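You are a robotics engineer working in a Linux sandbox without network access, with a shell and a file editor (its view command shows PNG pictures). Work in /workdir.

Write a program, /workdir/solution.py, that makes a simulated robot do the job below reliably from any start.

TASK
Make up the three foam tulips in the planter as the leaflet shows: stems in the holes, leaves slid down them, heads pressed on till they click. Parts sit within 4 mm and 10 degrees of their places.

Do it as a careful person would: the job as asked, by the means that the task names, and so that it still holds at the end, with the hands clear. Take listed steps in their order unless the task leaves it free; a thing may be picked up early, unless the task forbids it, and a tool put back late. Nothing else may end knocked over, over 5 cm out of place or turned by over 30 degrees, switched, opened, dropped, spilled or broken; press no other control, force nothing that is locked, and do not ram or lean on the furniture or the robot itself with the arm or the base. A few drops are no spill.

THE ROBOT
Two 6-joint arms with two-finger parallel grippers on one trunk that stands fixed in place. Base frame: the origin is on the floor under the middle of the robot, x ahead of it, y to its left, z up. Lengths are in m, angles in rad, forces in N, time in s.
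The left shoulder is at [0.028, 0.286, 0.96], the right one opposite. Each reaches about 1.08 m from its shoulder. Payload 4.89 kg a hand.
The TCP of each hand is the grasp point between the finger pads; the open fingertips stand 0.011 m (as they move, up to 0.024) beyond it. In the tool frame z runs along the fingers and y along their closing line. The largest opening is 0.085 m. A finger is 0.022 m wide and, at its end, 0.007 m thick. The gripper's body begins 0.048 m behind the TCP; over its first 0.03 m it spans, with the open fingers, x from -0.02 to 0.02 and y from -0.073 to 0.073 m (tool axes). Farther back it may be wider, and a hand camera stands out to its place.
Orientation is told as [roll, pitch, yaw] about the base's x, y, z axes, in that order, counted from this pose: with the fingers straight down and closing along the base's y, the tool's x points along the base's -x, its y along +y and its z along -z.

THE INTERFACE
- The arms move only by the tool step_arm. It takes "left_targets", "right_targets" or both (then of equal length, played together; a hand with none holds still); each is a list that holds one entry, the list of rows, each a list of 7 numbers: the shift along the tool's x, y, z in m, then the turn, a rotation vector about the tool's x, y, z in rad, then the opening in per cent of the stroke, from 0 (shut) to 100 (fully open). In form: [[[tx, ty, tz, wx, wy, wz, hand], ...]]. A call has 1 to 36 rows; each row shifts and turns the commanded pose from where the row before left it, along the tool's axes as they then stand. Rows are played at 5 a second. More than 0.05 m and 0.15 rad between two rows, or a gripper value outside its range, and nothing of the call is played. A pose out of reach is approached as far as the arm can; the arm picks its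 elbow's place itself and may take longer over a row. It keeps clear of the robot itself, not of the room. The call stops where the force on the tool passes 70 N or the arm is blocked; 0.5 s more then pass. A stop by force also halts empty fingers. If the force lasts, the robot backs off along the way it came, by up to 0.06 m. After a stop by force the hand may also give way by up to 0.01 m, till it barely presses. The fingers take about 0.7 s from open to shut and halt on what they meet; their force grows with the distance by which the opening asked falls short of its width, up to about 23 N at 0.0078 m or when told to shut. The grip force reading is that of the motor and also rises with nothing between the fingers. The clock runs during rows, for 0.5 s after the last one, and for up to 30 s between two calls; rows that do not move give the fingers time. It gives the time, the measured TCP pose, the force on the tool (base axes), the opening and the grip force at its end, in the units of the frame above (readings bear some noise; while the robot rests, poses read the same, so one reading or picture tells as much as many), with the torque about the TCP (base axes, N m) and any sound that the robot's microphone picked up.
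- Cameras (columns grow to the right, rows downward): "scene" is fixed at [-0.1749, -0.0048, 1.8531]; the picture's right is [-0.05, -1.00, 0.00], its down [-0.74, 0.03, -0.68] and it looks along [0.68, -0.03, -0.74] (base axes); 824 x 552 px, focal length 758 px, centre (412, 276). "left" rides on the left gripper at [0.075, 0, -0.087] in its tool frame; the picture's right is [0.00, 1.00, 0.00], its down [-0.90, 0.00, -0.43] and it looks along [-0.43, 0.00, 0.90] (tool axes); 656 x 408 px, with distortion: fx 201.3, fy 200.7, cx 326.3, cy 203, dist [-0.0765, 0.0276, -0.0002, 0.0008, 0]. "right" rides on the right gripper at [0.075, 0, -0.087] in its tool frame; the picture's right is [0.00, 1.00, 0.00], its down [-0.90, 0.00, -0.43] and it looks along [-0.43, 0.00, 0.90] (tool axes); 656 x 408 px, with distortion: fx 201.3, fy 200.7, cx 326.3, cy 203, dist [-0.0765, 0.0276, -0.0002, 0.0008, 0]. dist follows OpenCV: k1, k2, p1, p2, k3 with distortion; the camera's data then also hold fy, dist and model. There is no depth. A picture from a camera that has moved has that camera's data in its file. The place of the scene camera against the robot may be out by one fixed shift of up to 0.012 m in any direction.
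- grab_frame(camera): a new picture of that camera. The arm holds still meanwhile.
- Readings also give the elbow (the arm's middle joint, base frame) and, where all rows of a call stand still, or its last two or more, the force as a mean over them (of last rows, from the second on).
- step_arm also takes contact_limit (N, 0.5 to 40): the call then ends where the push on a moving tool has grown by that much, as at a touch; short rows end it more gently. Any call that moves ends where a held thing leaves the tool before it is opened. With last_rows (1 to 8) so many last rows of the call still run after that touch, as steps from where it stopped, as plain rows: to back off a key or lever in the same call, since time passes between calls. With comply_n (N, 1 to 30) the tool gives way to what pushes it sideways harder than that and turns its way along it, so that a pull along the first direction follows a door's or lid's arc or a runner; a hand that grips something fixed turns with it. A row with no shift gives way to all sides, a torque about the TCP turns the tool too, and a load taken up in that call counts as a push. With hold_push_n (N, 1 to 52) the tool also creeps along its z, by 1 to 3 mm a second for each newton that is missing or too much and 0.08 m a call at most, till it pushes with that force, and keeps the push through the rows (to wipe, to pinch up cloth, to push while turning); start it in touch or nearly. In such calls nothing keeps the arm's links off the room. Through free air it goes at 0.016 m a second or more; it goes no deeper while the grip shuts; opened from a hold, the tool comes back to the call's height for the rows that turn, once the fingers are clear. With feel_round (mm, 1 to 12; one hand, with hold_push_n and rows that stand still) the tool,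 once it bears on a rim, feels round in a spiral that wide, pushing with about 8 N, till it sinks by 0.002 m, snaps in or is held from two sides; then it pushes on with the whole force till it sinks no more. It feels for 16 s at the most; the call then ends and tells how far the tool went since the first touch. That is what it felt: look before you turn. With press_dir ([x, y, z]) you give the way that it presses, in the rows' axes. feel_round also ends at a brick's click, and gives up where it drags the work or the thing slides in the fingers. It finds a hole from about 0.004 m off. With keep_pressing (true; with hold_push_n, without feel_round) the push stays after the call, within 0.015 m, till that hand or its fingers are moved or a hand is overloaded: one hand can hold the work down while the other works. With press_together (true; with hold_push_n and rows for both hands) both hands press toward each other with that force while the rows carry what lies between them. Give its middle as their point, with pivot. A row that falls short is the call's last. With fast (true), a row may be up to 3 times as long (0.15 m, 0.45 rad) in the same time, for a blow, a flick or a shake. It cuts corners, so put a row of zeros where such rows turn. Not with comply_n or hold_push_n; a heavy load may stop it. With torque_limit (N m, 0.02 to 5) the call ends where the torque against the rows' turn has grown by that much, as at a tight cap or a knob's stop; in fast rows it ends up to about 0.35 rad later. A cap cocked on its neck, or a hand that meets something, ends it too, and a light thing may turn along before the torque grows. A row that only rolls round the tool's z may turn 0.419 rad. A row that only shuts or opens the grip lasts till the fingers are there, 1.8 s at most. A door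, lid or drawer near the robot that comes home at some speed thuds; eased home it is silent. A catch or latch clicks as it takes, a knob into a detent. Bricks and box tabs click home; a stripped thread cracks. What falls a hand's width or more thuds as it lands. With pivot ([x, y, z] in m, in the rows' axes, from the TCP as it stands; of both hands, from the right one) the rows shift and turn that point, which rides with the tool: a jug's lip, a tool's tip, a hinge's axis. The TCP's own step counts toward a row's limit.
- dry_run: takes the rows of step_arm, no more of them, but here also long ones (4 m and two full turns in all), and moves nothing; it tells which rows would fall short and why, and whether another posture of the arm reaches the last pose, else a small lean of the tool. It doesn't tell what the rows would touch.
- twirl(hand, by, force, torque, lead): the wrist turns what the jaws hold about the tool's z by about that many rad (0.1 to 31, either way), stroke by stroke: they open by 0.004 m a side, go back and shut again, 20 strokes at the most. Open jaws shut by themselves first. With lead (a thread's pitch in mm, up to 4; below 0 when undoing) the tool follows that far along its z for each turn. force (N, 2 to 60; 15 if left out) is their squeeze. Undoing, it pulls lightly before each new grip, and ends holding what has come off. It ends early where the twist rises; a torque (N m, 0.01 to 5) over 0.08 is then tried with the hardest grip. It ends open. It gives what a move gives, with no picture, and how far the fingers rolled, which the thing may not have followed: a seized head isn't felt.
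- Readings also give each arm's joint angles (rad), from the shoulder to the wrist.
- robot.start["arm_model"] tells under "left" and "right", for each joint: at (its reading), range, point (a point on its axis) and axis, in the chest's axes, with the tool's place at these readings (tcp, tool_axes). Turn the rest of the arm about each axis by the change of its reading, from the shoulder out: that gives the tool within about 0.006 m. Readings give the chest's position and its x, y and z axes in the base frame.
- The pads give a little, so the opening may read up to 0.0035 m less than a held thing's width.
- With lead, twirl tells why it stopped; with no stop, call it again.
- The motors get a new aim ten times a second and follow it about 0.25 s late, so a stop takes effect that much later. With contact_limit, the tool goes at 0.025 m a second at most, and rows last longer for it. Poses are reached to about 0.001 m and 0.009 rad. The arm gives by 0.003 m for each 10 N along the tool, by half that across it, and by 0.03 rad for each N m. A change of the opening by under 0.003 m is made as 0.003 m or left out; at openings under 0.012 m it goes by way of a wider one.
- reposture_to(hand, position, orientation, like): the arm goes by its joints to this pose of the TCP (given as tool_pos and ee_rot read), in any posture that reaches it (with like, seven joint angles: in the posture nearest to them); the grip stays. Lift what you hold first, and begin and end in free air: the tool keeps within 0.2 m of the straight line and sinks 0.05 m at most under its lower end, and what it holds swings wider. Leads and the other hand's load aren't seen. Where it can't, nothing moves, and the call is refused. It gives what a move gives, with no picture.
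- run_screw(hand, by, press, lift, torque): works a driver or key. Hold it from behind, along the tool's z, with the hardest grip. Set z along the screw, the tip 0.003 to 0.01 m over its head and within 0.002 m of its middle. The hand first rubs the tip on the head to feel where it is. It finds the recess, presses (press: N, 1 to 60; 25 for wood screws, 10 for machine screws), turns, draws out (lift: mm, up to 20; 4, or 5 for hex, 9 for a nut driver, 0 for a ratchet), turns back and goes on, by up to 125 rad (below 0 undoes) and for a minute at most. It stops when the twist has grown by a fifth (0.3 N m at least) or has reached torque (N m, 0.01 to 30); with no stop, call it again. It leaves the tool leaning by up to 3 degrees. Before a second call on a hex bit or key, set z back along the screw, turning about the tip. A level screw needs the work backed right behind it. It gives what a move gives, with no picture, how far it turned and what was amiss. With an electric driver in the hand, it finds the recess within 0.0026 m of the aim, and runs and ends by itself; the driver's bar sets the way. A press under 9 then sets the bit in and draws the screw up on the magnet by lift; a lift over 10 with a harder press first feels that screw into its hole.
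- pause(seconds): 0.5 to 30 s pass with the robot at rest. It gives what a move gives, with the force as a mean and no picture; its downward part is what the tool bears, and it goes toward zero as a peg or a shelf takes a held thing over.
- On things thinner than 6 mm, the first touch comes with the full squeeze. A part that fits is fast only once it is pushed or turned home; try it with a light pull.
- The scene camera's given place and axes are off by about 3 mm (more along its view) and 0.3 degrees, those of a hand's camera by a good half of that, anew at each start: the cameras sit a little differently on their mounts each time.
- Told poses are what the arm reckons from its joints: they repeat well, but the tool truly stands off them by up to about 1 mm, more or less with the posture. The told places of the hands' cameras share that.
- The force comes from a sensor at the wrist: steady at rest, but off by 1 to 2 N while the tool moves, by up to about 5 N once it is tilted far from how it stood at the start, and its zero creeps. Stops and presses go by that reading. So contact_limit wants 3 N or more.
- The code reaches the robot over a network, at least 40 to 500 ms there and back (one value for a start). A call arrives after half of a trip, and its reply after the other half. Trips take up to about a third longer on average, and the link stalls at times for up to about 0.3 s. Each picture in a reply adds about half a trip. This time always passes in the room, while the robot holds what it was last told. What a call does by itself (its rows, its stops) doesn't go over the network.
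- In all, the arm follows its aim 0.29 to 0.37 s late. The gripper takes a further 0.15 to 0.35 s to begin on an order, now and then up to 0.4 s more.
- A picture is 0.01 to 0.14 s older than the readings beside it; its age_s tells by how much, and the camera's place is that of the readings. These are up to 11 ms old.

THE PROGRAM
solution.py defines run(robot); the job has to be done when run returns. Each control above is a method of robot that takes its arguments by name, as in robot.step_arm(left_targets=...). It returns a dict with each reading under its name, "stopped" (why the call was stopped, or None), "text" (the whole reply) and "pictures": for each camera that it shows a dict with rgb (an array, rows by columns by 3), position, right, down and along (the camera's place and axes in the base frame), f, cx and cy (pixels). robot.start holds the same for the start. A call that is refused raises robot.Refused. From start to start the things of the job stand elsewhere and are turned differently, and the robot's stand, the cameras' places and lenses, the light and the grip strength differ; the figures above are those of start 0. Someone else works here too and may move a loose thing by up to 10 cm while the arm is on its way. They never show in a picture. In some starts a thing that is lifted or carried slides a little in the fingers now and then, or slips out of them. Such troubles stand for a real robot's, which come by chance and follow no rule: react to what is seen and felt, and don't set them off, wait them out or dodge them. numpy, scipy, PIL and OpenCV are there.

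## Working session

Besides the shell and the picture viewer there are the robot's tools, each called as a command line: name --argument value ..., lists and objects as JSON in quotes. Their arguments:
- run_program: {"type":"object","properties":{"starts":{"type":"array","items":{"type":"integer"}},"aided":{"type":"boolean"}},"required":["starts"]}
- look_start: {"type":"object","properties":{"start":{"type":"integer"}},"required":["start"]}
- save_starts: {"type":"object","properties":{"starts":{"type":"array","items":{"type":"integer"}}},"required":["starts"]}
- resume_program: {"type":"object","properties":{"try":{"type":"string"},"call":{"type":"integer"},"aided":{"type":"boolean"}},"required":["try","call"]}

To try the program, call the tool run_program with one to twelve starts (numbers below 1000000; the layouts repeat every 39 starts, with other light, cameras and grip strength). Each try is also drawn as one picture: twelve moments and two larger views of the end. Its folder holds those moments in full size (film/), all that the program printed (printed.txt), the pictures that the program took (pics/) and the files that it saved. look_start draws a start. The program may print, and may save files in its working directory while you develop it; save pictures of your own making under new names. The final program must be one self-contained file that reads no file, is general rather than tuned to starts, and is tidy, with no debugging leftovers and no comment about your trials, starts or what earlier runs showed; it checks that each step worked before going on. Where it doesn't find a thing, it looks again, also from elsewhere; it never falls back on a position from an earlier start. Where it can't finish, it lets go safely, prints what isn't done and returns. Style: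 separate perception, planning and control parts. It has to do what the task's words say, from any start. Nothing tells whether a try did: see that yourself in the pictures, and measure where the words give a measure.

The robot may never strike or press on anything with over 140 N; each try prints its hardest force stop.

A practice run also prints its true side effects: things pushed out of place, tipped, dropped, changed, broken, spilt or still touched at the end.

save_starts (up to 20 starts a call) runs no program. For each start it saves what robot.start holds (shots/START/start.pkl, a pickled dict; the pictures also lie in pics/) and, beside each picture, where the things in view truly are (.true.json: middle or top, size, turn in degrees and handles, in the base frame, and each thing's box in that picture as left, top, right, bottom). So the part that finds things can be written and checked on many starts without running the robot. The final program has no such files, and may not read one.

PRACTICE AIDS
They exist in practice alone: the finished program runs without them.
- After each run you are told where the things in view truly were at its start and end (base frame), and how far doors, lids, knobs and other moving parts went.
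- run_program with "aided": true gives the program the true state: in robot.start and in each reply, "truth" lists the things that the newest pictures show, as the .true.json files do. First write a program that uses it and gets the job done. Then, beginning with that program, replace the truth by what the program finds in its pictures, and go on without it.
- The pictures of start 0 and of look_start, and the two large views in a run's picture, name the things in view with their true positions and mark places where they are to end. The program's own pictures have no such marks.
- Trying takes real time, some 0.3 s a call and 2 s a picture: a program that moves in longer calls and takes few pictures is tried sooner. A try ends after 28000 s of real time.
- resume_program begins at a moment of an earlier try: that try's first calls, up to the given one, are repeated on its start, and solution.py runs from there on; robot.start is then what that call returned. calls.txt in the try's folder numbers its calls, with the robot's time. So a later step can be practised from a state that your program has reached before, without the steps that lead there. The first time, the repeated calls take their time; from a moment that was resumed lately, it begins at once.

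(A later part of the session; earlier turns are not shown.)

```bash
cd /workdir && sed -n 286,308p src/3_perception.py; cat src/4_planning.py
```

```text
            moves = [np.broadcast_to(a, points.shape) for a in frame[:3, :3].T]
            moves += [np.cross(a, points - origin(frame)) for a in frame[:3, :3].T]
            slopes = np.column_stack([((view.project(points + 1e-5 * move) - pixels) * normals).sum(1) * 1e5
                                      for move in moves]) * freedom
            blur = np.hypot(0.5, 0.4 * MM * view.focal[0] / norm(points - origin(view.place)))
            weight = sure ** 2 / (1 + (miss / (blur * slack / 2)) ** 2) / blur ** 2 * min(0.6, 40 / len(points))
            # An outline that is too wide or too narrow all round says nothing of the pose.
            evenly = weight / (weight.sum() + 4)
            matrix += (slopes.T * weight) @ (slopes - evenly @ slopes)
            vector += (slopes.T * weight) @ (miss - evenly @ miss)
            found += (ramp(sure, 0.1, 0.35) * ramp(np.abs(miss) / blur, 2.5, 1.5)).sum()
            total += len(points)
        change += np.linalg.solve(matrix, vector) * freedom
    return frame @ pose(change[:3], change[3:]) @ inv(frame) @ place, found / (total + 8)


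# --- The planter ---------------------------------------------------------------------------------

def hole_pose(planter, hole):
    """The mouth of a hole, counted from 0 to 2."""
    return planter @ pose([(hole - 1) * HOLE_SPACING, 0, SOIL_HEIGHT])


# =============================================================================
# Planning
# =============================================================================

ROOMY = 20 * MM          # clearances are not measured beyond this
STANDOFF = 70 * MM       # how far before a grasp the hand stops for a last look
HOVER = 25 * MM          # how far over its socket a part is lined up
SLIP = 20 * MM           # how far a load may have slid down unnoticed
EYE = np.array([75, 0, -87]) * MM
PINCH_POINT = np.array([25, 0, 67]) * MM    # where a blade is pinched to turn a leaf
PINCH_GAP, PINCH_OPENING = 15 * MM, 36 * MM
PINCH_PLAY = 3.5 * DEG   # by how much a pinched leaf lags behind the fingers
TRUNK = Shape([('robot', box((-170, 180), (-560, 560), (0, 810))), ('robot', box((-140, -40), (-40, 40), (0, 1900)))])


# For each kind of part: the heights over its foot at which it may be held for fitting, and its width there.
GRIPS = {'stem': ((116 * MM, 100 * MM), 6 * MM), 'leaf': ((25 * MM, 31 * MM, 14 * MM), 19 * MM),
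         **dict.fromkeys(HEADS, ((35 * MM,), 34.5 * MM))}


def is_lying(place):
    return tilt(place) > 25 * DEG


def opening_for(width):
    """The opening with which the fingers come to a thing of this width and leave it."""
    return np.clip(width + 12 * MM, 24 * MM, STROKE)


def squeeze_for(name, width):
    """The opening to ask for so as to hold a part firmly. The heads are soft and give a good deal."""
    squeeze = width - (13 * MM if name in HEADS else 6.5 * MM)
    return squeeze * (squeeze > 5 * MM)


@dataclass
class Grasp:
    cost: float
    part: Thing
    tool: np.ndarray
    width: float

    @property
    def standoff(self):
        return self.tool @ rise(-STANDOFF)

    @property
    def load(self):
        place = inv(self.tool) @ self.part.place
        return Load(self.part.name, self.part.shape, place, self.width, -self.tool[2, :3], place)


@dataclass(eq=False)
class Load(Thing):
    """A part in the fingers. Its poses, and where down was at the last look, are counted in the tool frame."""
    width: float
    down: np.ndarray
    expected: np.ndarray    # where to look for it next
    sure: bool = True
    failures: int = 0

    @property
    def release(self):
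        """The opening that lets it go: a leaf held across its blades has to fall through between the fingers."""
        return 70 * MM if self.name == 'leaf' and abs(self.place[1, 0]) > 0.5 else opening_for(self.width)


class Bench:
    """Where everything is believed to be."""

    def __init__(self, table, leaflet, planter):
        self.table = Thing('table', TABLE, table)
        self.leaflet = Thing('leaflet', LEAFLET, leaflet)
        self.planter = Thing('planter', PLANTER, planter)
        self.holders, self.loose = [], []
        self.fitted = {}
        self.surveyed = False

    def things(self, but=()):
        every = [self.leaflet, self.planter, *self.holders, *self.loose, *self.fitted.values()]
        return [thing for thing in every if thing not in but]

    def move_planter(self, place):
        for part in self.fitted.values():
            part.place = place @ inv(self.planter.place) @ part.place
        self.planter.place = place

    def on_table(self, points):
        return (np.abs(apply(inv(self.table.place), points)[:, :2]) < np.array(TABLE_SIZE) / 2).all(1)

    def wanted(self, name):
        """The holes that still lack a part of this kind."""
        return [hole for kind, hole in STEPS if kind == name and (name, hole) not in self.fitted]

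    def open_holes(self, name):
        return [hole for hole in self.wanted(name) if name == 'stem' or ('stem', hole) in self.fitted]

    def seat(self, name, hole):
        """Where a part belongs."""
        mouth = hole_pose(self.planter.place, hole)
        if name == 'leaf':
            return mouth @ spin(LEAF_TURN)
        return mouth @ rise(-HOLE_DEPTHS[hole] + (0 if name == 'stem' else STEM_LENGTH - HEAD_SOCKET))

    def error(self, part, hole):
        """How far the middle of a fitted part is from where it belongs, and by how much it is turned."""
        seat = Thing(part.name, part.shape, self.seat(part.name, hole))
        return norm(part.middle - seat.middle), wrap(heading(part.place) - heading(seat.place), np.pi)

    def socket(self, name, hole):
        """The pose at which a part's foot enters, and how far in it is to be brought."""
        if name == 'stem':
            return hole_pose(self.planter.place, hole), HOLE_DEPTHS[hole]
        tip = origin(self.fitted['stem', hole].place @ rise(STEM_LENGTH))
        return at(tip, self.seat(name, hole)), 28 * MM if name == 'leaf' else HEAD_SOCKET


class ArmModel:
    """One arm's joints and links."""

    def __init__(self, start, side):
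        model = start['arm_model'][side]
        chest, tool = pose(start['chest position']), pose(model['tcp'])
        chest[:3, :3], tool[:3, :3] = np.transpose(start['chest axes']), np.transpose(model['tool_axes'])
        self.used = norm(model['axis']) > 0.5
        self.rest, self.limits = np.array(model['at'])[self.used], np.array(model['range'])[self.used]
        self.points = apply(chest, np.array(model['point'])[self.used])
        self.axes = (np.array(model['axis']) @ chest[:3, :3].T)[self.used]
        self.axes /= norm(self.axes)[:, None]
        self.tool = chest @ tool
        base, shoulder, elbow, wrist, knuckle, flange = self.points
        centre = flange + self.axes[5] * ((knuckle - flange) @ self.axes[5])
        links = [(0, base - 0.12 * Z, base, 2, 0.08), (1, shoulder, elbow + shoulder - base, 6, 0.075),
                 (2, elbow, wrist, 6, 0.062), (3, wrist, knuckle, 3, 0.062), (4, knuckle, centre, 2, 0.066)]
        self.ball_links = np.concatenate([[link] * count for link, _, _, count, _ in links])
        self.ball_points = np.concatenate([np.linspace(a, b, count) for _, a, b, count, _ in links])
        self.ball_radii = np.concatenate([[radius] * count for _, _, _, count, radius in links])
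        self.parked = np.array([-np.sign(base[1]) * 100 * DEG, -0.25, 0.9, 0.65, np.pi / 2, 0])

    def motions(self, joints):
        moves = pose(self.points, self.axes * (joints - self.rest)[..., None]) @ pose(-self.points)
        for j in range(1, 6):
            moves[:, j] = moves[:, j - 1] @ moves[:, j]
        return moves

    def tools(self, joints):
        return self.motions(joints)[:, 5] @ self.tool

    def balls(self, joints):
        """The middles of the balls that stand for the links."""
        moves = self.motions(joints)[:, self.ball_links]
        return np.einsum('nbij,bj->nbi', moves[..., :3, :3], self.ball_points) + origin(moves)

    def solve(self, tools, joints=None):
        """Joint angles for tool poses, elbow up, and the strain of each posture (inf if out of reach)."""
        fresh = joints is None
        if fresh:
            out = origin(tools) - 0.24 * axis(tools) - self.points[0]
            joints = np.tile([0, 0.3, 1.5, 1.8, np.pi / 2, 0], (len(tools), 1))
            joints[:, 0] = np.arctan2(out[:, 1], out[:, 0])
            twist = inv(self.tools(joints)) @ tools
            joints[:, 5] = np.arctan2(twist[:, 1, 0] - twist[:, 0, 1], twist[:, 0, 0] + twist[:, 1, 1])
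        for _ in range(18 if fresh else 10):
            moves = self.motions(joints)
            now = moves[:, 5] @ self.tool
            axes = np.einsum('njab,jb->nja', moves[..., :3, :3], self.axes)
            points = np.einsum('njab,jb->nja', moves[..., :3, :3], self.points) + origin(moves)
            error = np.hstack([origin(tools) - origin(now), 0.3 * turn_of(tools @ inv(now))])
            slopes = np.concatenate([np.cross(axes, origin(now)[:, None] - points), 0.3 * axes], 2)
            step = np.linalg.solve(slopes @ slopes.transpose(0, 2, 1) + 3e-4 * np.eye(6), slopes @ error[..., None])[..., 0]
            joints = joints + step / np.maximum(1, 2 * np.abs(step).max(1, keepdims=True))
            joints[:, 2] = joints[:, 2].clip(0.2)
        if fresh:
            joints[:, 5] = wrap(joints[:, 5])
        slack = np.minimum(joints - self.limits[:, 0], self.limits[:, 1] - joints).min(1)
        strain = 3 * (ramp(joints[:, 2], 0.8, 0.25) + ramp(np.sin(joints[:, 4]), 0.6, 0.25) + ramp(slack, 0.35, 0.05))
        reached = (norm(error) < 1 * MM) & (slack > 0.04) & (np.sin(joints[:, 4]) > 0.2)
        return joints, np.where(reached, strain, np.inf)


class Planner:
    """Finds poses and routes for one arm that keep clear of the bench, the wall and the rest of the robot."""

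    def __init__(self, arm, other, bench):
        self.arm, self.other, self.bench, self.model = arm, other, bench, arm.model

    def clearance(self, tools, joints, gap, close=(), gone=(), load=None):
        """The room that is left about the hand, the arm and the load at each pose.

        The hand is meant to come near to the things in `close`, and those in `gone` will not be there.
        """
        bench, hand, radii = self.bench, gripper(gap), self.model.ball_radii
        corners, balls = apply(tools, np.vstack(hand.corners)), self.model.balls(joints)
        floor = TABLE_TOP - 8 * MM if bench.surveyed else TABLE_TOP + 0.16
        room = [corners[..., 2].min(1) - floor, (balls[:, 8:, 2] - radii[8:]).min(1) - TABLE_TOP - 20 * MM]
        for direction, bound in ((1, TABLE_SIZE[1] / 2 - 35 * MM), (0, TABLE_SIZE[0] / 2 + 0.1)):
            along = inv(bench.table.place)[direction]
            room += [bound - along[3] - (corners @ along[:3]).max(1), bound - along[3] - (balls @ along[:3] + radii).max(1)]
        room.append(TRUNK.distance(corners.reshape(-1, 3)).reshape(len(tools), -1).min(1) - 10 * MM)
        room.append((TRUNK.distance(balls[:, 8:].reshape(-1, 3)).reshape(len(tools), -1) - radii[8:]).min(1))

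        others = np.vstack([self.other.model.balls(self.other.joints[None])[0], apply(self.other.tool, np.outer([-0.03, -0.12], Z))])
        other_radii = np.append(radii, [0.085, 0.105]) + 20 * MM
        room.append((norm(balls[:, :, None] - others) - radii[:, None] - other_radii).min((1, 2)))

        things = [*bench.things([*close, *gone]), *close]
        clouds = [thing.cloud for thing in things]
        points, counts = np.vstack(clouds), [len(cloud) for cloud in clouds]
        margins = np.repeat([8 * MM * (thing is bench.leaflet) for thing in things], counts)
        scales = np.concatenate([np.repeat([4 if thing in close else 1 for thing in things], counts), np.ones(len(others) + 12)])
        tree = cKDTree(points)
        room.append((tree.query(balls, distance_upper_bound=0.15)[0] - radii).min(1) - 10 * MM)
        if load is not None:
            carried = apply(tools @ load.place, load.shape.cloud[::3])
            carried = np.hstack([carried, carried - SLIP * Z])
            room += [tree.query(carried, distance_upper_bound=ROOMY)[0].min(1), carried[..., 2].min(1) - floor]
        room = np.minimum(np.min(room, axis=0), ROOMY)

        bounds = np.vstack(hand.corners)
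        low, high = bounds.min(0) - ROOMY, bounds.max(0) + ROOMY
        for i in np.flatnonzero(room > 0):
            local = apply(inv(tools[i]), np.vstack([points, others, balls[i, :12]]))
            size = np.concatenate([margins, other_radii, radii[:12]])
            near = ((local > low - size[:, None]) & (local < high + size[:, None])).all(1)
            if near.any():
                room[i] = min(room[i], ((hand.distance(local[near]) - size[near]) * scales[near]).min())
        return room

    def rate(self, tools, stages, close=(), gone=()):
        """The cost of working at each tool pose. A stage is (shift in the base frame, way back along the tool, gap)."""
        joints, cost = self.model.solve(tools)
        cost += 0.15 * np.abs(joints - self.arm.joints)[:, 5]
        room = np.full(len(tools), ROOMY)
        for shift, back, gap in stages:
            live = np.flatnonzero(np.isfinite(cost) & (room > 0))
            if len(live):
                moved = pose(shift) @ tools[live] @ rise(-back)
                there, strain = self.model.solve(moved, joints[live])
                cost[live] += np.where(np.isfinite(strain), 0, np.inf)
                room[live] = np.minimum(room[live], self.clearance(moved, there, gap, close, gone))
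        return np.where(room > 0, cost + 12 * ramp(room, 11 * MM, 0) ** 2, np.inf)

    def rate_grasps(self, part, tools, width):
        """The cost of coming to a part at each tool pose, and of lifting it."""
        opening = opening_for(width)
        stages = [(0 * Z, back * MM, opening) for back in (0, 15, 35, 70)] + [(up * MM * Z, 0, opening) for up in (25, 60)]
        return self.rate(tools, stages, [part])

    def grasps(self, part):
        """The grasps in which a part can go on to be fitted, grouped by how it then sits in the hand."""
        (heights, width), lying = GRIPS[part.name], is_lying(part.place)
        frame = part.place
        if part.name == 'leaf':
            turns = np.array([0, 180, 90, 270, 75, 105, 255, 285][:8 if lying else 2]) * DEG
        else:
            turns = np.arange(0, 360, 15) * DEG
            frame = frame @ spin(np.arctan2(-frame[2, 1], -frame[2, 0]) if lying else 0)
        slants = np.array([40, 50, 60, 70, 80] if lying else [0, 15, 30, 45, 55]) * DEG
        turn, slant, height = np.array(list(itertools.product(turns, slants, heights))).T
        inset = np.where(slant > 35 * DEG, 9 * MM, 17 * MM)
        tips = off_table(frame @ rise(height) @ spin(turn) @ lean(-slant) @ DOWN @ rise(inset), opening_for(width))

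        spine = apply(inv(tips) @ frame @ rise(height), np.outer(np.arange(-20, 20) * MM, Z))
        bite = on_pads(spine).sum(1) * MM
        keep = (bite > 7 * MM) & (tilt(tips @ DOWN) < 58 * DEG) & (np.abs(tips[:, 2, 1]) < 0.35)
        if part.name == 'leaf':
            keep &= (height < 20 * MM) == (slant > 35 * DEG)
        tools, groups = tips @ rise(-fingertip(squeeze_for(part.name, width))), {}
        cost = (slant / (20 * DEG) + 2 * ramp(bite, 16 * MM, 6 * MM) + 5 * np.abs(tools[:, 2, 1])
                + 0.3 * (height != heights[0]) + np.where(keep, 0, np.inf))
        if keep.any():
            cost[keep] += self.rate_grasps(part, tools[keep], width)
        for i in np.argsort(cost)[:np.isfinite(cost).sum()]:
            groups.setdefault((slant[i], height[i], round(turn[i] / DEG) % 180 * (part.name == 'leaf')),
                              Grasp(cost[i], part, tools[i], width))
        return list(groups.values())

    def holds(self, part):
        """Grasps at any spot and any way round, which do for carrying a part to another place."""
        cloud = part.cloud
        spots = np.vstack([part.middle, apply(part.place, max(probes(part.shape).values(), key=len)[:10])])
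        turn, slant, spot = np.array(list(itertools.product(range(0, 360, 15), (0, 20, 40), range(len(spots))))).T
        tips = pose(spots[spot]) @ spin(heading(part.place) + turn * DEG) @ lean(-slant * DEG) @ DOWN @ rise(12 * MM)
        tips, widths, cost = off_table(tips, 0), np.zeros(len(tips)), np.full(len(tips), np.inf)
        for i, local in enumerate(apply(inv(tips), cloud)):
            held, wider = local[on_pads(local, -2 * MM)], local[on_pads(local, 2 * MM)]
            if len(held) > 10:
                low, high = held[:, 1].min(), held[:, 1].max()
                near, far = held[held[:, 1] < low + 1.2 * MM, ::2], held[held[:, 1] > high - 1.2 * MM, ::2]
                skew = norm(near[:, None] - far).min() / (high - low + 1 * MM)
                if skew < 0.3 and np.ptp(wider[:, 1]) < min(high - low + 2 * MM, STROKE - 10 * MM):
                    tips[i], widths[i] = tips[i] @ pose((low + high) / 2 * Y), high - low
                    lever = norm((origin(tips[i] @ rise(-12 * MM)) - part.middle)[:2])
                    cost[i] = 3 + 5 * skew + slant[i] / 20 + lever / (8 * MM)
        tools, classes = tips @ rise(-fingertip(squeeze_for(part.name, widths))), np.ceil(widths / (4 * MM)) * 4 * MM
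        for width in np.unique(classes[np.isfinite(cost)]):
            chosen = np.isfinite(cost) & (classes == width)
            cost[chosen] += self.rate_grasps(part, tools[chosen], width)
        return [Grasp(cost[i], part, tools[i], widths[i]) for i in np.flatnonzero(np.isfinite(cost))]

    def placing(self, load, gone=()):
        """The best hole for a load and the best turn about it, as (cost, hole, turn)."""
        best = (np.inf, None, None)
        turns = np.arange(0, 360, 180 if load.name == 'leaf' else 15) * DEG
        for hole in self.bench.open_holes(load.name):
            socket, depth = self.bench.socket(load.name, hole)
            stages = ([(0 * Z, back * MM, load.release) for back in (0, 20, 50)]
                      + [(up * Z, 0, load.width) for up in (depth, depth + HOVER)])
            close = [self.bench.fitted['stem', hole]] if load.name != 'stem' else []
            cost = self.rate(socket @ rise(-depth) @ spin(turns) @ inv(load.place), stages, close, gone)
            if cost.min() < best[0] - 0.5:
                best = (cost.min(), hole, turns[cost.argmin()])
        return best

    def plan(self, part):
        """The best grasp for bringing a part to its place, as (cost, grasp); the cost is inf if there is none."""
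        best = (np.inf, None)
        for grasp in self.grasps(part):
            if grasp.cost < best[0] - 0.5:
                cost = grasp.cost + self.placing(grasp.load, [part])[0]
                if cost < best[0] and self.can_come_to(grasp):
                    best = (cost, grasp)
        return best

    def can_come_to(self, grasp):
        return self.route(grasp.standoff, gap=opening_for(grasp.width)) is not None

    def resting_places(self, load):
        """Poses of the load on free parts of the table, best first: standing if it can be, else as it hangs."""
        bench, hanging = self.bench, self.arm.tool @ load.place
        spots = box(np.arange(-0.4, 0.41, 0.02), np.arange(-0.15, 0.14, 0.02), [0])
        spots, edge = apply(bench.table.place, spots), (np.array(TABLE_SIZE) / 2 - np.abs(spots[:, :2])).min(1)
        room = cKDTree(np.vstack([thing.cloud for thing in bench.things()])[:, :2]).query(spots[:, :2])[0]
        cost = 8 * ramp(room, 0.11, 0.03) + 3 * ramp(edge, 0.15, 0.06) + 4 * norm(spots - origin(bench.planter.place))
        chosen = []
        for i in np.argsort(cost):
            if len(chosen) < 10 and room[i] > 0.04 and all(norm(spots[i] - spots[k]) > 0.05 for k in chosen):
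                chosen.append(i)
        attitudes = [np.eye(4)] + [hanging] * bool(is_lying(hanging))
        stages = [(0 * Z, back * MM, opening_for(load.width)) for back in (0, 30, 70)] + [(60 * MM * Z, 0, load.width)]
        found = []
        for attitude, i in itertools.product(attitudes, chosen):
            places = spin(np.arange(0, 360, 20) * DEG) @ at(-apply(at(0 * Z, attitude), load.shape.middle[None])[0], attitude)
            places = pose(spots[i]) @ rise(-apply(places[0], load.shape.cloud)[:, 2].min()) @ places
            tools = places @ inv(load.place)
            costs = cost[i] + self.rate(tools, stages) + 8 * ramp(tilt(tools @ DOWN), 45 * DEG, 80 * DEG)
            found.append((costs.min() + 3 * ((attitude is hanging) != (load.name == 'stem')), places[costs.argmin()]))
        return [place for total, place in sorted(found, key=first) if np.isfinite(total)]

    def pinch(self, leaf, turn):
        """A tool pose whose fingers, as they close round a blade of a fitted leaf, turn the leaf by `turn`."""
        side, slant, flip = np.array(list(itertools.product((0, 180), (0, 15, 30, 45), (0, 180)))).T * DEG
        tools = (leaf.place @ spin(turn + side) @ pose(PINCH_POINT) @ lean(slant) @ spin(flip) @ DOWN
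                 @ rise(3 * MM - fingertip(PINCH_GAP)))
        stages = [(0 * Z, back * MM, gap) for back in (0, 20, 50) for gap in (PINCH_GAP, PINCH_OPENING)]
        cost = self.rate(tools, stages, gone=[leaf]) + slant / (30 * DEG)
        return tools[cost.argmin()] if np.isfinite(cost.min()) else None

    def thumb(self, head):
        """A tool pose whose shut fingertips stand on a fitted head."""
        tools = pose(origin(head.place @ rise(HEAD_HEIGHT))) @ spin(np.arange(0, 360, 15) * DEG) @ DOWN @ rise(-fingertip(0))
        cost = self.rate(tools, [(up * MM * Z, 0, 0) for up in (-4, 50)], gone=[head])
        return tools[cost.argmin()] if np.isfinite(cost.min()) else None

    def viewpoints(self, target, distance, toward, facing=None):
        """Tool poses whose camera looks at `target` about in the direction `toward`, best first."""
        turn, slant, far = np.array(list(itertools.product(np.arange(0, 360, 15) * DEG, np.arange(-15, 50, 10) * DEG,
                                                           (1, 1.25)))).T
        sight = np.array([-0.25, 0, 0.968])
        tools = pose(target) @ spin(turn) @ lean(-slant) @ DOWN @ pose(-EYE - np.outer(distance * far, sight))
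        cost = np.arccos((tools[:, :3, :3] @ sight @ toward / norm(toward)).clip(-1, 1)) / (8 * DEG) + 6 * (far - 1)
        if facing is not None:
            cost += np.abs(wrap(turn - facing)) / (25 * DEG)
        cost += self.rate(tools, [(0 * Z, 0, self.arm.gap), (0 * Z, -20 * MM, self.arm.gap)])
        return [tools[i] for i in np.argsort(cost)[:5] if np.isfinite(cost[i])]

    def route(self, goal, joints=None, gap=None):
        """Legs of tool poses that lead to `goal`: up, across and down. None if there is no way."""
        start, now, load, gap = self.arm.tool, self.arm.joints, self.arm.load, gap or self.arm.gap
        last = self.model.solve(goal[None])[0][0] if joints is None else joints
        ends = np.array([start, goal])
        need = min(12 * MM, self.clearance(ends, np.array([now, last]), gap, load=load).min() - 2 * MM)
        levels = TABLE_TOP + np.array([0, 15, 19, 23, 27, 31, 35, 40, 48]) / 100
        inward = (self.model.points[0] - origin(ends)) * (1, 1, 0)
        for wide, level, straight in itertools.product(dict.fromkeys([12 * MM, need]), levels, (True, False)):
            lifts = (level - ends[:, 2, 3]).clip(0)
            raised = rise(lifts) @ ends
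            too_far = ~np.isfinite(self.model.solve(raised, np.array([now, last]))[1])
            raised = pose(0.6 * inward * (lifts * too_far)[:, None]) @ raised
            (begin, end), strain = self.model.solve(raised, np.array([now, last]))
            if not np.isfinite(strain[lifts > 0]).all():
                continue
            count = int(max(norm(origin(raised[1]) - origin(raised[0])) / 0.02, np.abs(end - begin).max() / 0.07)) + 2
            seeds = np.linspace(begin, end, count)
            across = self.model.tools(seeds)
            if straight:
                across = at(np.linspace(*origin(raised), count), across)
            across[[0, -1]] = raised
            up, down = between(start, raised[0], 8), between(raised[1], goal, 8)
            path = np.concatenate([up, across, down])
            seeds = np.concatenate([np.linspace(now, begin, 8), seeds, np.linspace(end, last, 8)])
            found, strain = self.model.solve(path, seeds)
            if np.isfinite(strain[9:-9]).all() and np.abs(np.diff(found, axis=0)).max() < 0.3:
                room = self.clearance(path, found, gap, load=load)
                if room.min() > need and room[8:-8].min() > wide:
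                    return [up, across, down]
        return None


def on_pads(points, margin=0):
    """Which points, counted from the middle of the fingertips, lie between the pads."""
    return (np.abs(points[..., 0]) < 11 * MM + margin) & (np.abs(points[..., 2] + PAD_LENGTH / 2) < PAD_LENGTH / 2 + margin)


def off_table(tips, opening):
    """Raises poses of the middle of the fingertips till the fingers are clear of the table."""
    corners = box((-11 * MM, 11 * MM), np.array([-1, 1]) * (opening / 2 + 7 * MM), [0])
    return rise((TABLE_TOP + 1 * MM - apply(tips, corners)[..., 2].min(1)).clip(0)) @ tips
```

```bash
cd /workdir && cat src/5_control.py; sed -n 1,300p src/6_job.py
```

```text
# =============================================================================
# Control
# =============================================================================

TOUCH = 3.5        # N
FIRM_GRIP = 6      # N


class Setback(Exception):
    """Something did not go as planned."""


class Arm:
    """One arm with its gripper and its camera."""

    def __init__(self, robot, side):
        self.robot, self.side = robot, side
        self.model, self.camera = ArmModel(robot.start, side), Camera()
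        self.opening, self.load = STROKE, None
        self.calibrated = False
        self.clicks = 0
        self.read(robot.start)

    def read(self, reply):
        turn = Rotation.from_euler('xyz', reply[f'{self.side}_ee_rot']).as_rotvec()
        self.tool = pose(reply[f'{self.side}_tool_pos'], turn) @ DOWN
        self.joints = np.array(reply[f'{self.side}_joint angles'])[self.model.used]
        self.gap, self.squeeze = reply[f'{self.side}_finger_gap'], reply[f'{self.side}_grip_force']
        self.clicks += any(word in str(reply.get('heard')) for word in ('snap', 'click'))

    @property
    def held(self):
        """The load, in the base frame."""
        return Thing(self.load.name, self.load.shape, self.tool @ self.load.place)

    def command(self, poses, openings, **options):
        """Leads the tool through poses, one a row. Returns why it was stopped, or None."""
        steps = inv(np.concatenate([[self.tool], poses[:-1]])) @ poses
        rows = np.column_stack([origin(steps), turn_of(steps), np.broadcast_to(100 * openings / STROKE, len(steps))])
        try:
            reply = self.robot.step_arm(**{f'{self.side}_targets': [rows.tolist()]}, **options)
        except self.robot.Refused as refusal:
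            raise Setback(f'a move was refused: {refusal}') from refusal
        self.read(reply)
        log_move(self, poses[-1], reply, len(poses), options) #DEBUG
        return reply['stopped']

    def play(self, poses, **options):
        """Moves through any number of poses. Returns whether a touch, if asked for, stopped it."""
        for begin in range(0, len(poses), 36):
            stopped = self.command(poses[begin:begin + 36], self.opening, **options)
            if stopped and not (options and 'force' in stopped):
                raise Setback(f'a move was {stopped.split(";")[0]}')
            if stopped:
                return True
        return False

    def follow(self, legs, step=45 * MM):
        """Moves through free air along legs of poses, slowing at the corners."""
        rows, here = [], self.tool
        for leg in legs:
            rows.append(paced(np.concatenate([[here], leg]), step, 0.135, eased=True))
            here = leg[-1]
        for path in (np.concatenate([*rows, [here]]), None):
            self.play(between(self.tool, here, 3) if path is None else path)
            miss = norm(origin(self.tool) - origin(here))
            if miss < 4 * MM:
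                return
            if miss > 25 * MM:
                break
        raise Setback(f'the {self.side} arm fell short of its goal')

    def move(self, goal):
        self.follow([goal[None]], 25 * MM)

    def line_up(self, goal, tip=0 * Z):
        """Makes small moves till the point `tip` of the tool frame is just where `goal` has it."""
        for _ in range(3):
            if norm((apply(self.tool, tip[None]) - apply(goal, tip[None]))[0] * (1, 1, 0.5)) > 0.6 * MM:
                self.move(goal)

    def feel(self, goal, limit=TOUCH, step=2 * MM):
        """Moves slowly toward a pose till the push has grown by `limit`. Returns whether it was stopped."""
        return self.play(paced(np.array([self.tool, goal]), step, 0.03), contact_limit=limit)

    def grip(self, opening, gently=False):
        """Sets the fingers, if need be in small steps so that they do not knock a light thing over."""
        if opening != self.opening:
            count = max(int(abs(opening - self.opening) / (4 * MM)), 1) if gently else 1
            openings = np.append(np.linspace(self.opening, opening, count + 1)[1:], opening)
            self.opening = opening
            if self.command(np.array([self.tool] * len(openings)), openings):
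                self.command(np.array([self.tool] * 2), opening)

    def hold(self):
        """Tightens a slack grip. Returns whether there is something between the fingers."""
        for _ in range(2):
            if self.squeeze < FIRM_GRIP:
                self.grip(self.opening - 4 * MM if self.opening > 16 * MM else 0)
        return self.gap > 2 * MM and self.squeeze > 1

    def release(self, opening):
        """Lets go and draws the fingers back."""
        self.load = None
        self.grip(opening)
        self.move(self.tool @ rise(-60 * MM))

    def take_picture(self):
        return self.robot.grab_frame(camera=self.side)['pictures'][self.side]

    def view(self, picture, *loads):
        return View(picture, self.camera, [Thing('hand', gripper(self.gap), self.tool), *loads])


# =============================================================================
# The job
# =============================================================================

CRAMPED = 9                 # the cost of a plan from which on it is better to make room first
PATIENCE = 14               # how many actions in a row may bring no progress
LEAF_TOLERANCE = 5.5 * DEG   # errors beyond these two are corrected
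HEAD_TOLERANCE = 2.9 * MM
PRESSES = (26, 33, 40)      # N


class Job:
    def __init__(self, robot):
        self.robot = robot
        self.arms = [Arm(robot, side) for side in ('left', 'right')]
        self.scene = Camera()
        self.bench = self.arm = self.planner = None
        self.pending = None     # the step whose part is thought to be in the planter but was not seen there
        self.presses = {}       # for each head that is set on but has not clicked: the forces left to try
        self.trued = False      # whether the tulips have been set right since a part was last added
        self.doubted = False    # whether the planter has been looked for anew since then
        self.idle = 0           # how many actions there have been since then
        self.scans = 0

    # --- Getting about ---------------------------------------------------------------------------

    def use(self, arm):
        """Makes `arm` the working one and parks the other."""
        other, = (each for each in self.arms if each is not arm)
        self.arm, self.planner = other, Planner(other, arm, self.bench)
        self.park()
        self.arm, self.planner = arm, Planner(arm, other, self.bench)

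    def park(self):
        """Takes the working arm as far out of the way as it can go."""
        model = self.arm.model
        with contextlib.suppress(Setback):
            self.travel(model.tools(model.parked[None])[0], model.parked)

    def travel(self, goal, joints=None):
        legs = self.planner.route(goal, joints)
        if legs is None and self.bench.surveyed and self.look_at_planter([(0, 0.35, -1)], distance=0.39):
            legs = self.planner.route(goal, joints)
        if legs is None:
            raise Setback('there is no free way')
        self.arm.follow(legs)

    def look(self):
        """A view from the working hand, whose load is checked in it."""
        arm, picture = self.arm, self.arm.take_picture()
        if arm.load is None:
            return arm.view(picture)
        self.track(arm.view(picture))
        return arm.view(picture, arm.held)

    def look_at(self, target, distance, toward, facing=None):
        """A list with one view of the target, or with none if the hand cannot get there."""
        for goal in self.planner.viewpoints(target, distance, toward, facing):
            legs = self.planner.route(goal)
            if legs:
                self.arm.follow(legs)
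                return [self.look()]
        return []

    def look_at_planter(self, directions, height=0, distance=0.21):
        planter = self.bench.planter.place
        return [view for toward in directions
                for view in self.look_at(origin(hole_pose(planter, 1)) + height * Z, distance, planter[:3, :3] @ toward)]

    # --- Finding things --------------------------------------------------------------------------

    def find_bench(self):
        """Finds the planter, the table and the leaflet, raising the hands for new pictures if need be."""
        pictures = self.robot.start['pictures']
        for _ in range(4):
            views = [View(pictures['scene'], self.scene)] + [arm.view(pictures[arm.side]) for arm in self.arms]
            planter, score = find_planter(views, (0.6, 0), 1.0)
            if score > 0.45:
                break
            for arm in self.arms:
                arm.move(pose([-0.03, 0.08 if arm.side == 'left' else -0.08, 0.06]) @ arm.tool)
            pictures = {name: self.robot.grab_frame(camera=name)['pictures'][name] for name in pictures}
        else:
            raise Setback('the planter is not to be seen')
        learn_cast(views, origin(planter), 0.2)
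        table, _ = find_table(views, planter)
        if planter[:3, 1] @ table[:3, 1] < 0:
            planter = planter @ spin(np.pi)
        self.bench = Bench(table, find_leaflet(views, table), planter)
        log('bench', score, self.bench.planter, self.bench.leaflet) #DEBUG
        middle = origin(planter) + 0.1 * table[:3, 0]
        self.use(min(self.arms, key=lambda arm: norm(arm.model.points[0] - middle)))

    def scan(self):
        """Views all along the table, each time from another side."""
        table, slant = self.bench.table.place, (0, 0.35, -0.35)[self.scans % 3]
        self.scans += 1
        return [view for along in (0.33, 0.155, -0.02, -0.195, -0.37)
                for view in self.look_at(origin(table @ pose([along + slant / 10, -0.05, 0])), 0.39,
                                         table[:3, :3] @ (slant, 0.35, -1), heading(table) + np.pi / 2)]

    def locate_planter(self, views):
        """Finds the planter anew if it is not where it was, and measures it. Returns close views of it."""
        bench = self.bench
        planter, quality = fit_planter(views, bench.planter.place, bench.fitted.values())
        if quality < 0.5:
            planter, _ = find_planter(views, origin(bench.planter.place), 0.3, [bench.leaflet])
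            if planter[:3, 0] @ bench.planter.place[:3, 0] < 0:
                planter = planter @ spin(np.pi)
            bench.move_planter(planter)
            planter, quality = fit_planter(views, planter, bench.fitted.values())
        log('planter q', quality) #DEBUG
        if quality < 0.35:
            raise Setback('the planter is not to be seen')
        bench.move_planter(planter)
        close = self.look_at_planter([(0.45, 0, -1), (0, 0.8, -1), (0, 0.2, -1), (-0.45, 0, -1)])
        if not self.arm.calibrated:
            learn_cast(views + close, origin(planter), 0.2)
            marks = hole_marks(views + close, planter, [bench.leaflet, *bench.fitted.values()])
            if len(marks) < 6:
                raise Setback('the holes are not to be seen')
            bench.move_planter(calibrate(views + close, planter, marks))
            self.arm.calibrated = True
            log('planter', len(close), len(marks), origin(self.arm.camera.seat) / MM, turn_of(self.arm.camera.seat) / DEG) #DEBUG
        else:
            self.check_planter(close)
        log('planter', bench.planter) #DEBUG
        return close

    def check_planter(self, views):
        """Makes sure that the planter is where it was, and follows it if it has been nudged."""
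        bench = self.bench
        if all(presence(view, bench.planter, []) is None for view in views):
            return
        planter, quality = fit_planter(views, bench.planter.place, bench.fitted.values())
        change = inv(bench.planter.place) @ planter
        log('  planter', quality, origin(change) / MM, heading(change) / DEG) #DEBUG
        if quality < 0.62 and not self.doubted:
            self.doubted = True
            raise Setback('the planter may have been moved')
        if quality > 0.55 and (norm(origin(change)) > 1.5 * MM or abs(heading(change)) > 1.2 * DEG):
            bench.move_planter(planter)

    def face_planter(self, views):
        """Settles which side of the planter is its front, by the print on it."""
        bench = self.bench
        for toward in (None, (0, -0.9, -1), (0.5, 1, -1), (-0.5, 1, -1)):
            views = views + self.look_at_planter([toward] if toward else [])
            for turn in (0, np.pi):
                side = bench.planter.place @ spin(turn)
                printed = print_on_side(views, side, [bench.leaflet])
                if printed is not None:
                    log('print', turn, printed) #DEBUG
                    bench.move_planter(side if printed > 0.02 else side @ spin(np.pi))
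                    return
        raise Setback("the planter's sides are not to be seen")

    def survey(self):
        """Finds where everything is."""
        arm, bench = self.arm, self.bench
        if arm.load is None:
            arm.grip(STROKE)
        views = self.scan()
        if not bench.surveyed:
            bench.leaflet.place = find_leaflet(views, bench.table.place)
        close = self.locate_planter(views)
        if not bench.surveyed:
            self.face_planter(views + close)
        if self.pending and arm.load is None:
            self.confirm(close)
        views += close
        bench.holders, bench.loose = [], []
        bench.holders = find_holders(views, bench.table.place, bench.things())
        for name in ('yellow', 'pink', 'white', 'leaf', 'stem'):
            count = len(bench.wanted(name)) - bool(arm.load and arm.load.name == name)
            bench.loose += find_parts(name, views, bench.things(), bench.table, bench.on_table, count)
        bench.surveyed = True
        log('stock', *bench.holders, *bench.loose) #DEBUG

    def measure(self, views, step):
        """Measures the part of a step in the planter. Returns it, or None if it does not show there."""
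        bench, (name, hole) = self.bench, step
        known = bench.fitted.get(step)
        part, others = Thing(name, PARTS[name], known.place if known else bench.seat(*step)), bench.things([known])
        part.place, quality = fit_planted(views, part, hole_pose(bench.planter.place, hole), others)
        shares = [share for view in views for share in [presence(view, part, others)] if share is not None]
        log('  measure', step, quality, np.array(shares), part, 'off', bench.error(part, hole)[0] / MM, bench.error(part, hole)[1] / DEG) #DEBUG
        return part if quality > 0.35 and np.mean(shares or [1]) > 0.5 else None

    def confirm(self, views):
        """Counts the pending step as done if its part shows in its place."""
        part = self.measure(views, self.pending)
        if part:
            self.bench.fitted[self.pending], self.pending = part, None
            self.trued = self.doubted = False
        return part is not None

    # --- Picking up and setting down -------------------------------------------------------------

    def pick(self, grasp):
        arm, bench, part = self.arm, self.bench, grasp.part
        log('PICK', part, grasp.cost, 'slant', tilt(grasp.load.place @ DOWN) / DEG, 'w', grasp.width / MM) #DEBUG
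        arm.grip(opening_for(grasp.width))
        self.travel(grasp.standoff)
        view, others, former = self.look(), bench.things([part]), part.place
        part.place, quality = fit_loose(view, part, others)
        share = presence(view, part, others)
        log('  refit', quality, share, part) #DEBUG
        if quality < 0.35 or (share is not None and share < 0.2):
            raise Setback(f'the {part.name} part is no longer where it was')
        tool = part.place @ inv(former) @ grasp.tool
        arm.move(tool @ rise(-STANDOFF))
        if arm.feel(tool, 5, 5 * MM) and norm(origin(arm.tool) - origin(tool)) > 3 * MM:
            arm.move(tool @ rise(-STANDOFF))
            raise Setback(f'something is in the way of the {part.name} part')
        arm.line_up(tool)
        arm.grip(squeeze_for(part.name, grasp.width), gently=part.name != 'stem')
        if not arm.hold():
            arm.release(opening_for(grasp.width))
            raise Setback(f'the fingers missed the {part.name} part')
        arm.load = Grasp(0, part, arm.tool, grasp.width).load
        # As they close, the fingers draw the part to their middle.
        arm.load.place[1, 3] = arm.load.expected[1, 3] = (inv(tool) @ part.place)[1, 3]
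        bench.loose.remove(part)
        arm.feel(rise(30 * MM) @ tool, 8, 3 * MM)
        arm.move(rise(75 * MM) @ tool)
        self.look()

    def track(self, view):
        """Measures how the load sits in the fingers. It may have slid down at any time since the last look."""
        arm, load = self.arm, self.arm.load
        former_down = arm.tool[:3, :3] @ load.down
        expected = Thing(load.name, load.shape, arm.tool @ load.expected)
        place, quality = fit_held(view, expected, arm.gap, [-Z, former_down][:1 + (former_down[2] > -0.94)])
        log_held(self, view, Thing(load.name, load.shape, place), quality, None) #DEBUG
        load.place, load.down, load.sure = inv(arm.tool) @ place, -arm.tool[2, :3], quality > 0.33
        # A stem's foot is easily taken for a hole or a shadow, so errors in its lean are not let add up.
        if load.name != 'stem':
            load.expected = load.place
        if not arm.hold():
            arm.load = None
            raise Setback(f'the {load.name} part is not in the hand')

    def set_down(self):
        """Puts the load on a free part of the table, if possible where it can be taken up well."""
        arm, load, planner = self.arm, self.arm.load, self.planner
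        places = planner.resting_places(load)
        handy = (place for place in places[:6] if planner.plan(Thing(load.name, load.shape, place))[0] < CRAMPED)
        for place in itertools.chain(handy, places):
            tool = place @ inv(load.place)
            legs = planner.route(rise(50 * MM) @ tool)
            if legs:
                arm.follow(legs)
                if not arm.feel(rise(8 * MM) @ tool, step=4 * MM):
                    arm.feel(rise(-8 * MM) @ tool, step=1.5 * MM)
                part = arm.held
                log('SET DOWN', part, origin(part.place)[2] - origin(place)[2]) #DEBUG
                self.bench.loose.append(part)
                self.pending = None
                arm.release(opening_for(load.width))
                return
        raise Setback(f'there is nowhere to put the {load.name} part')

    def make_room(self, parts, limit):
        """Carries one of these cramped parts to a free place, or else a part near them. Returns whether it did."""
        def distance(part):
            return min(norm(part.middle - cramped.middle) for cramped in parts)

        near = sorted((part for part in self.bench.loose if part not in parts and distance(part) < 0.12), key=distance)
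        for group in (parts, *([part] for part in near)):
            grasps = [grasp for part in group if part.name != 'stem' or is_lying(part.place)
                      for grasp in self.planner.grasps(part) + self.planner.holds(part) if grasp.cost < limit]
            for grasp in sorted(grasps, key=lambda grasp: grasp.cost)[:8]:
                if self.planner.can_come_to(grasp):
                    self.pick(grasp)
                    self.set_down()
                    return True
        return False

    # --- Fitting ---------------------------------------------------------------------------------

    def find_socket(self, views, hole):
        """Measures where the load is to enter."""
        bench, name = self.bench, self.arm.load.name
        self.check_planter(views[-1:])
        if name == 'stem':
            mouth = hole_pose(bench.planter.place, hole)
            spot = find_hole(views[-1], mouth, bench.fitted.values())
            log('  hole', None if spot is None else (spot - origin(mouth)) / MM) #DEBUG
            return mouth if spot is None else at(spot + 2 * MM * Z, mouth)
        stem = bench.fitted['stem', hole]
        place, quality = fit_planted(views, stem, hole_pose(bench.planter.place, hole), bench.things([stem]))
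        stem.place = place if quality > 0.25 else stem.place
        log('  stem', quality, stem) #DEBUG
        return bench.socket(name, hole)[0]

    def enter(self, hole, turn):
        """Lines the load up over its socket and feels it in. Returns whether it went in."""
        arm, load = self.arm, self.arm.load
        socket, depth = self.bench.socket(load.name, hole)
```

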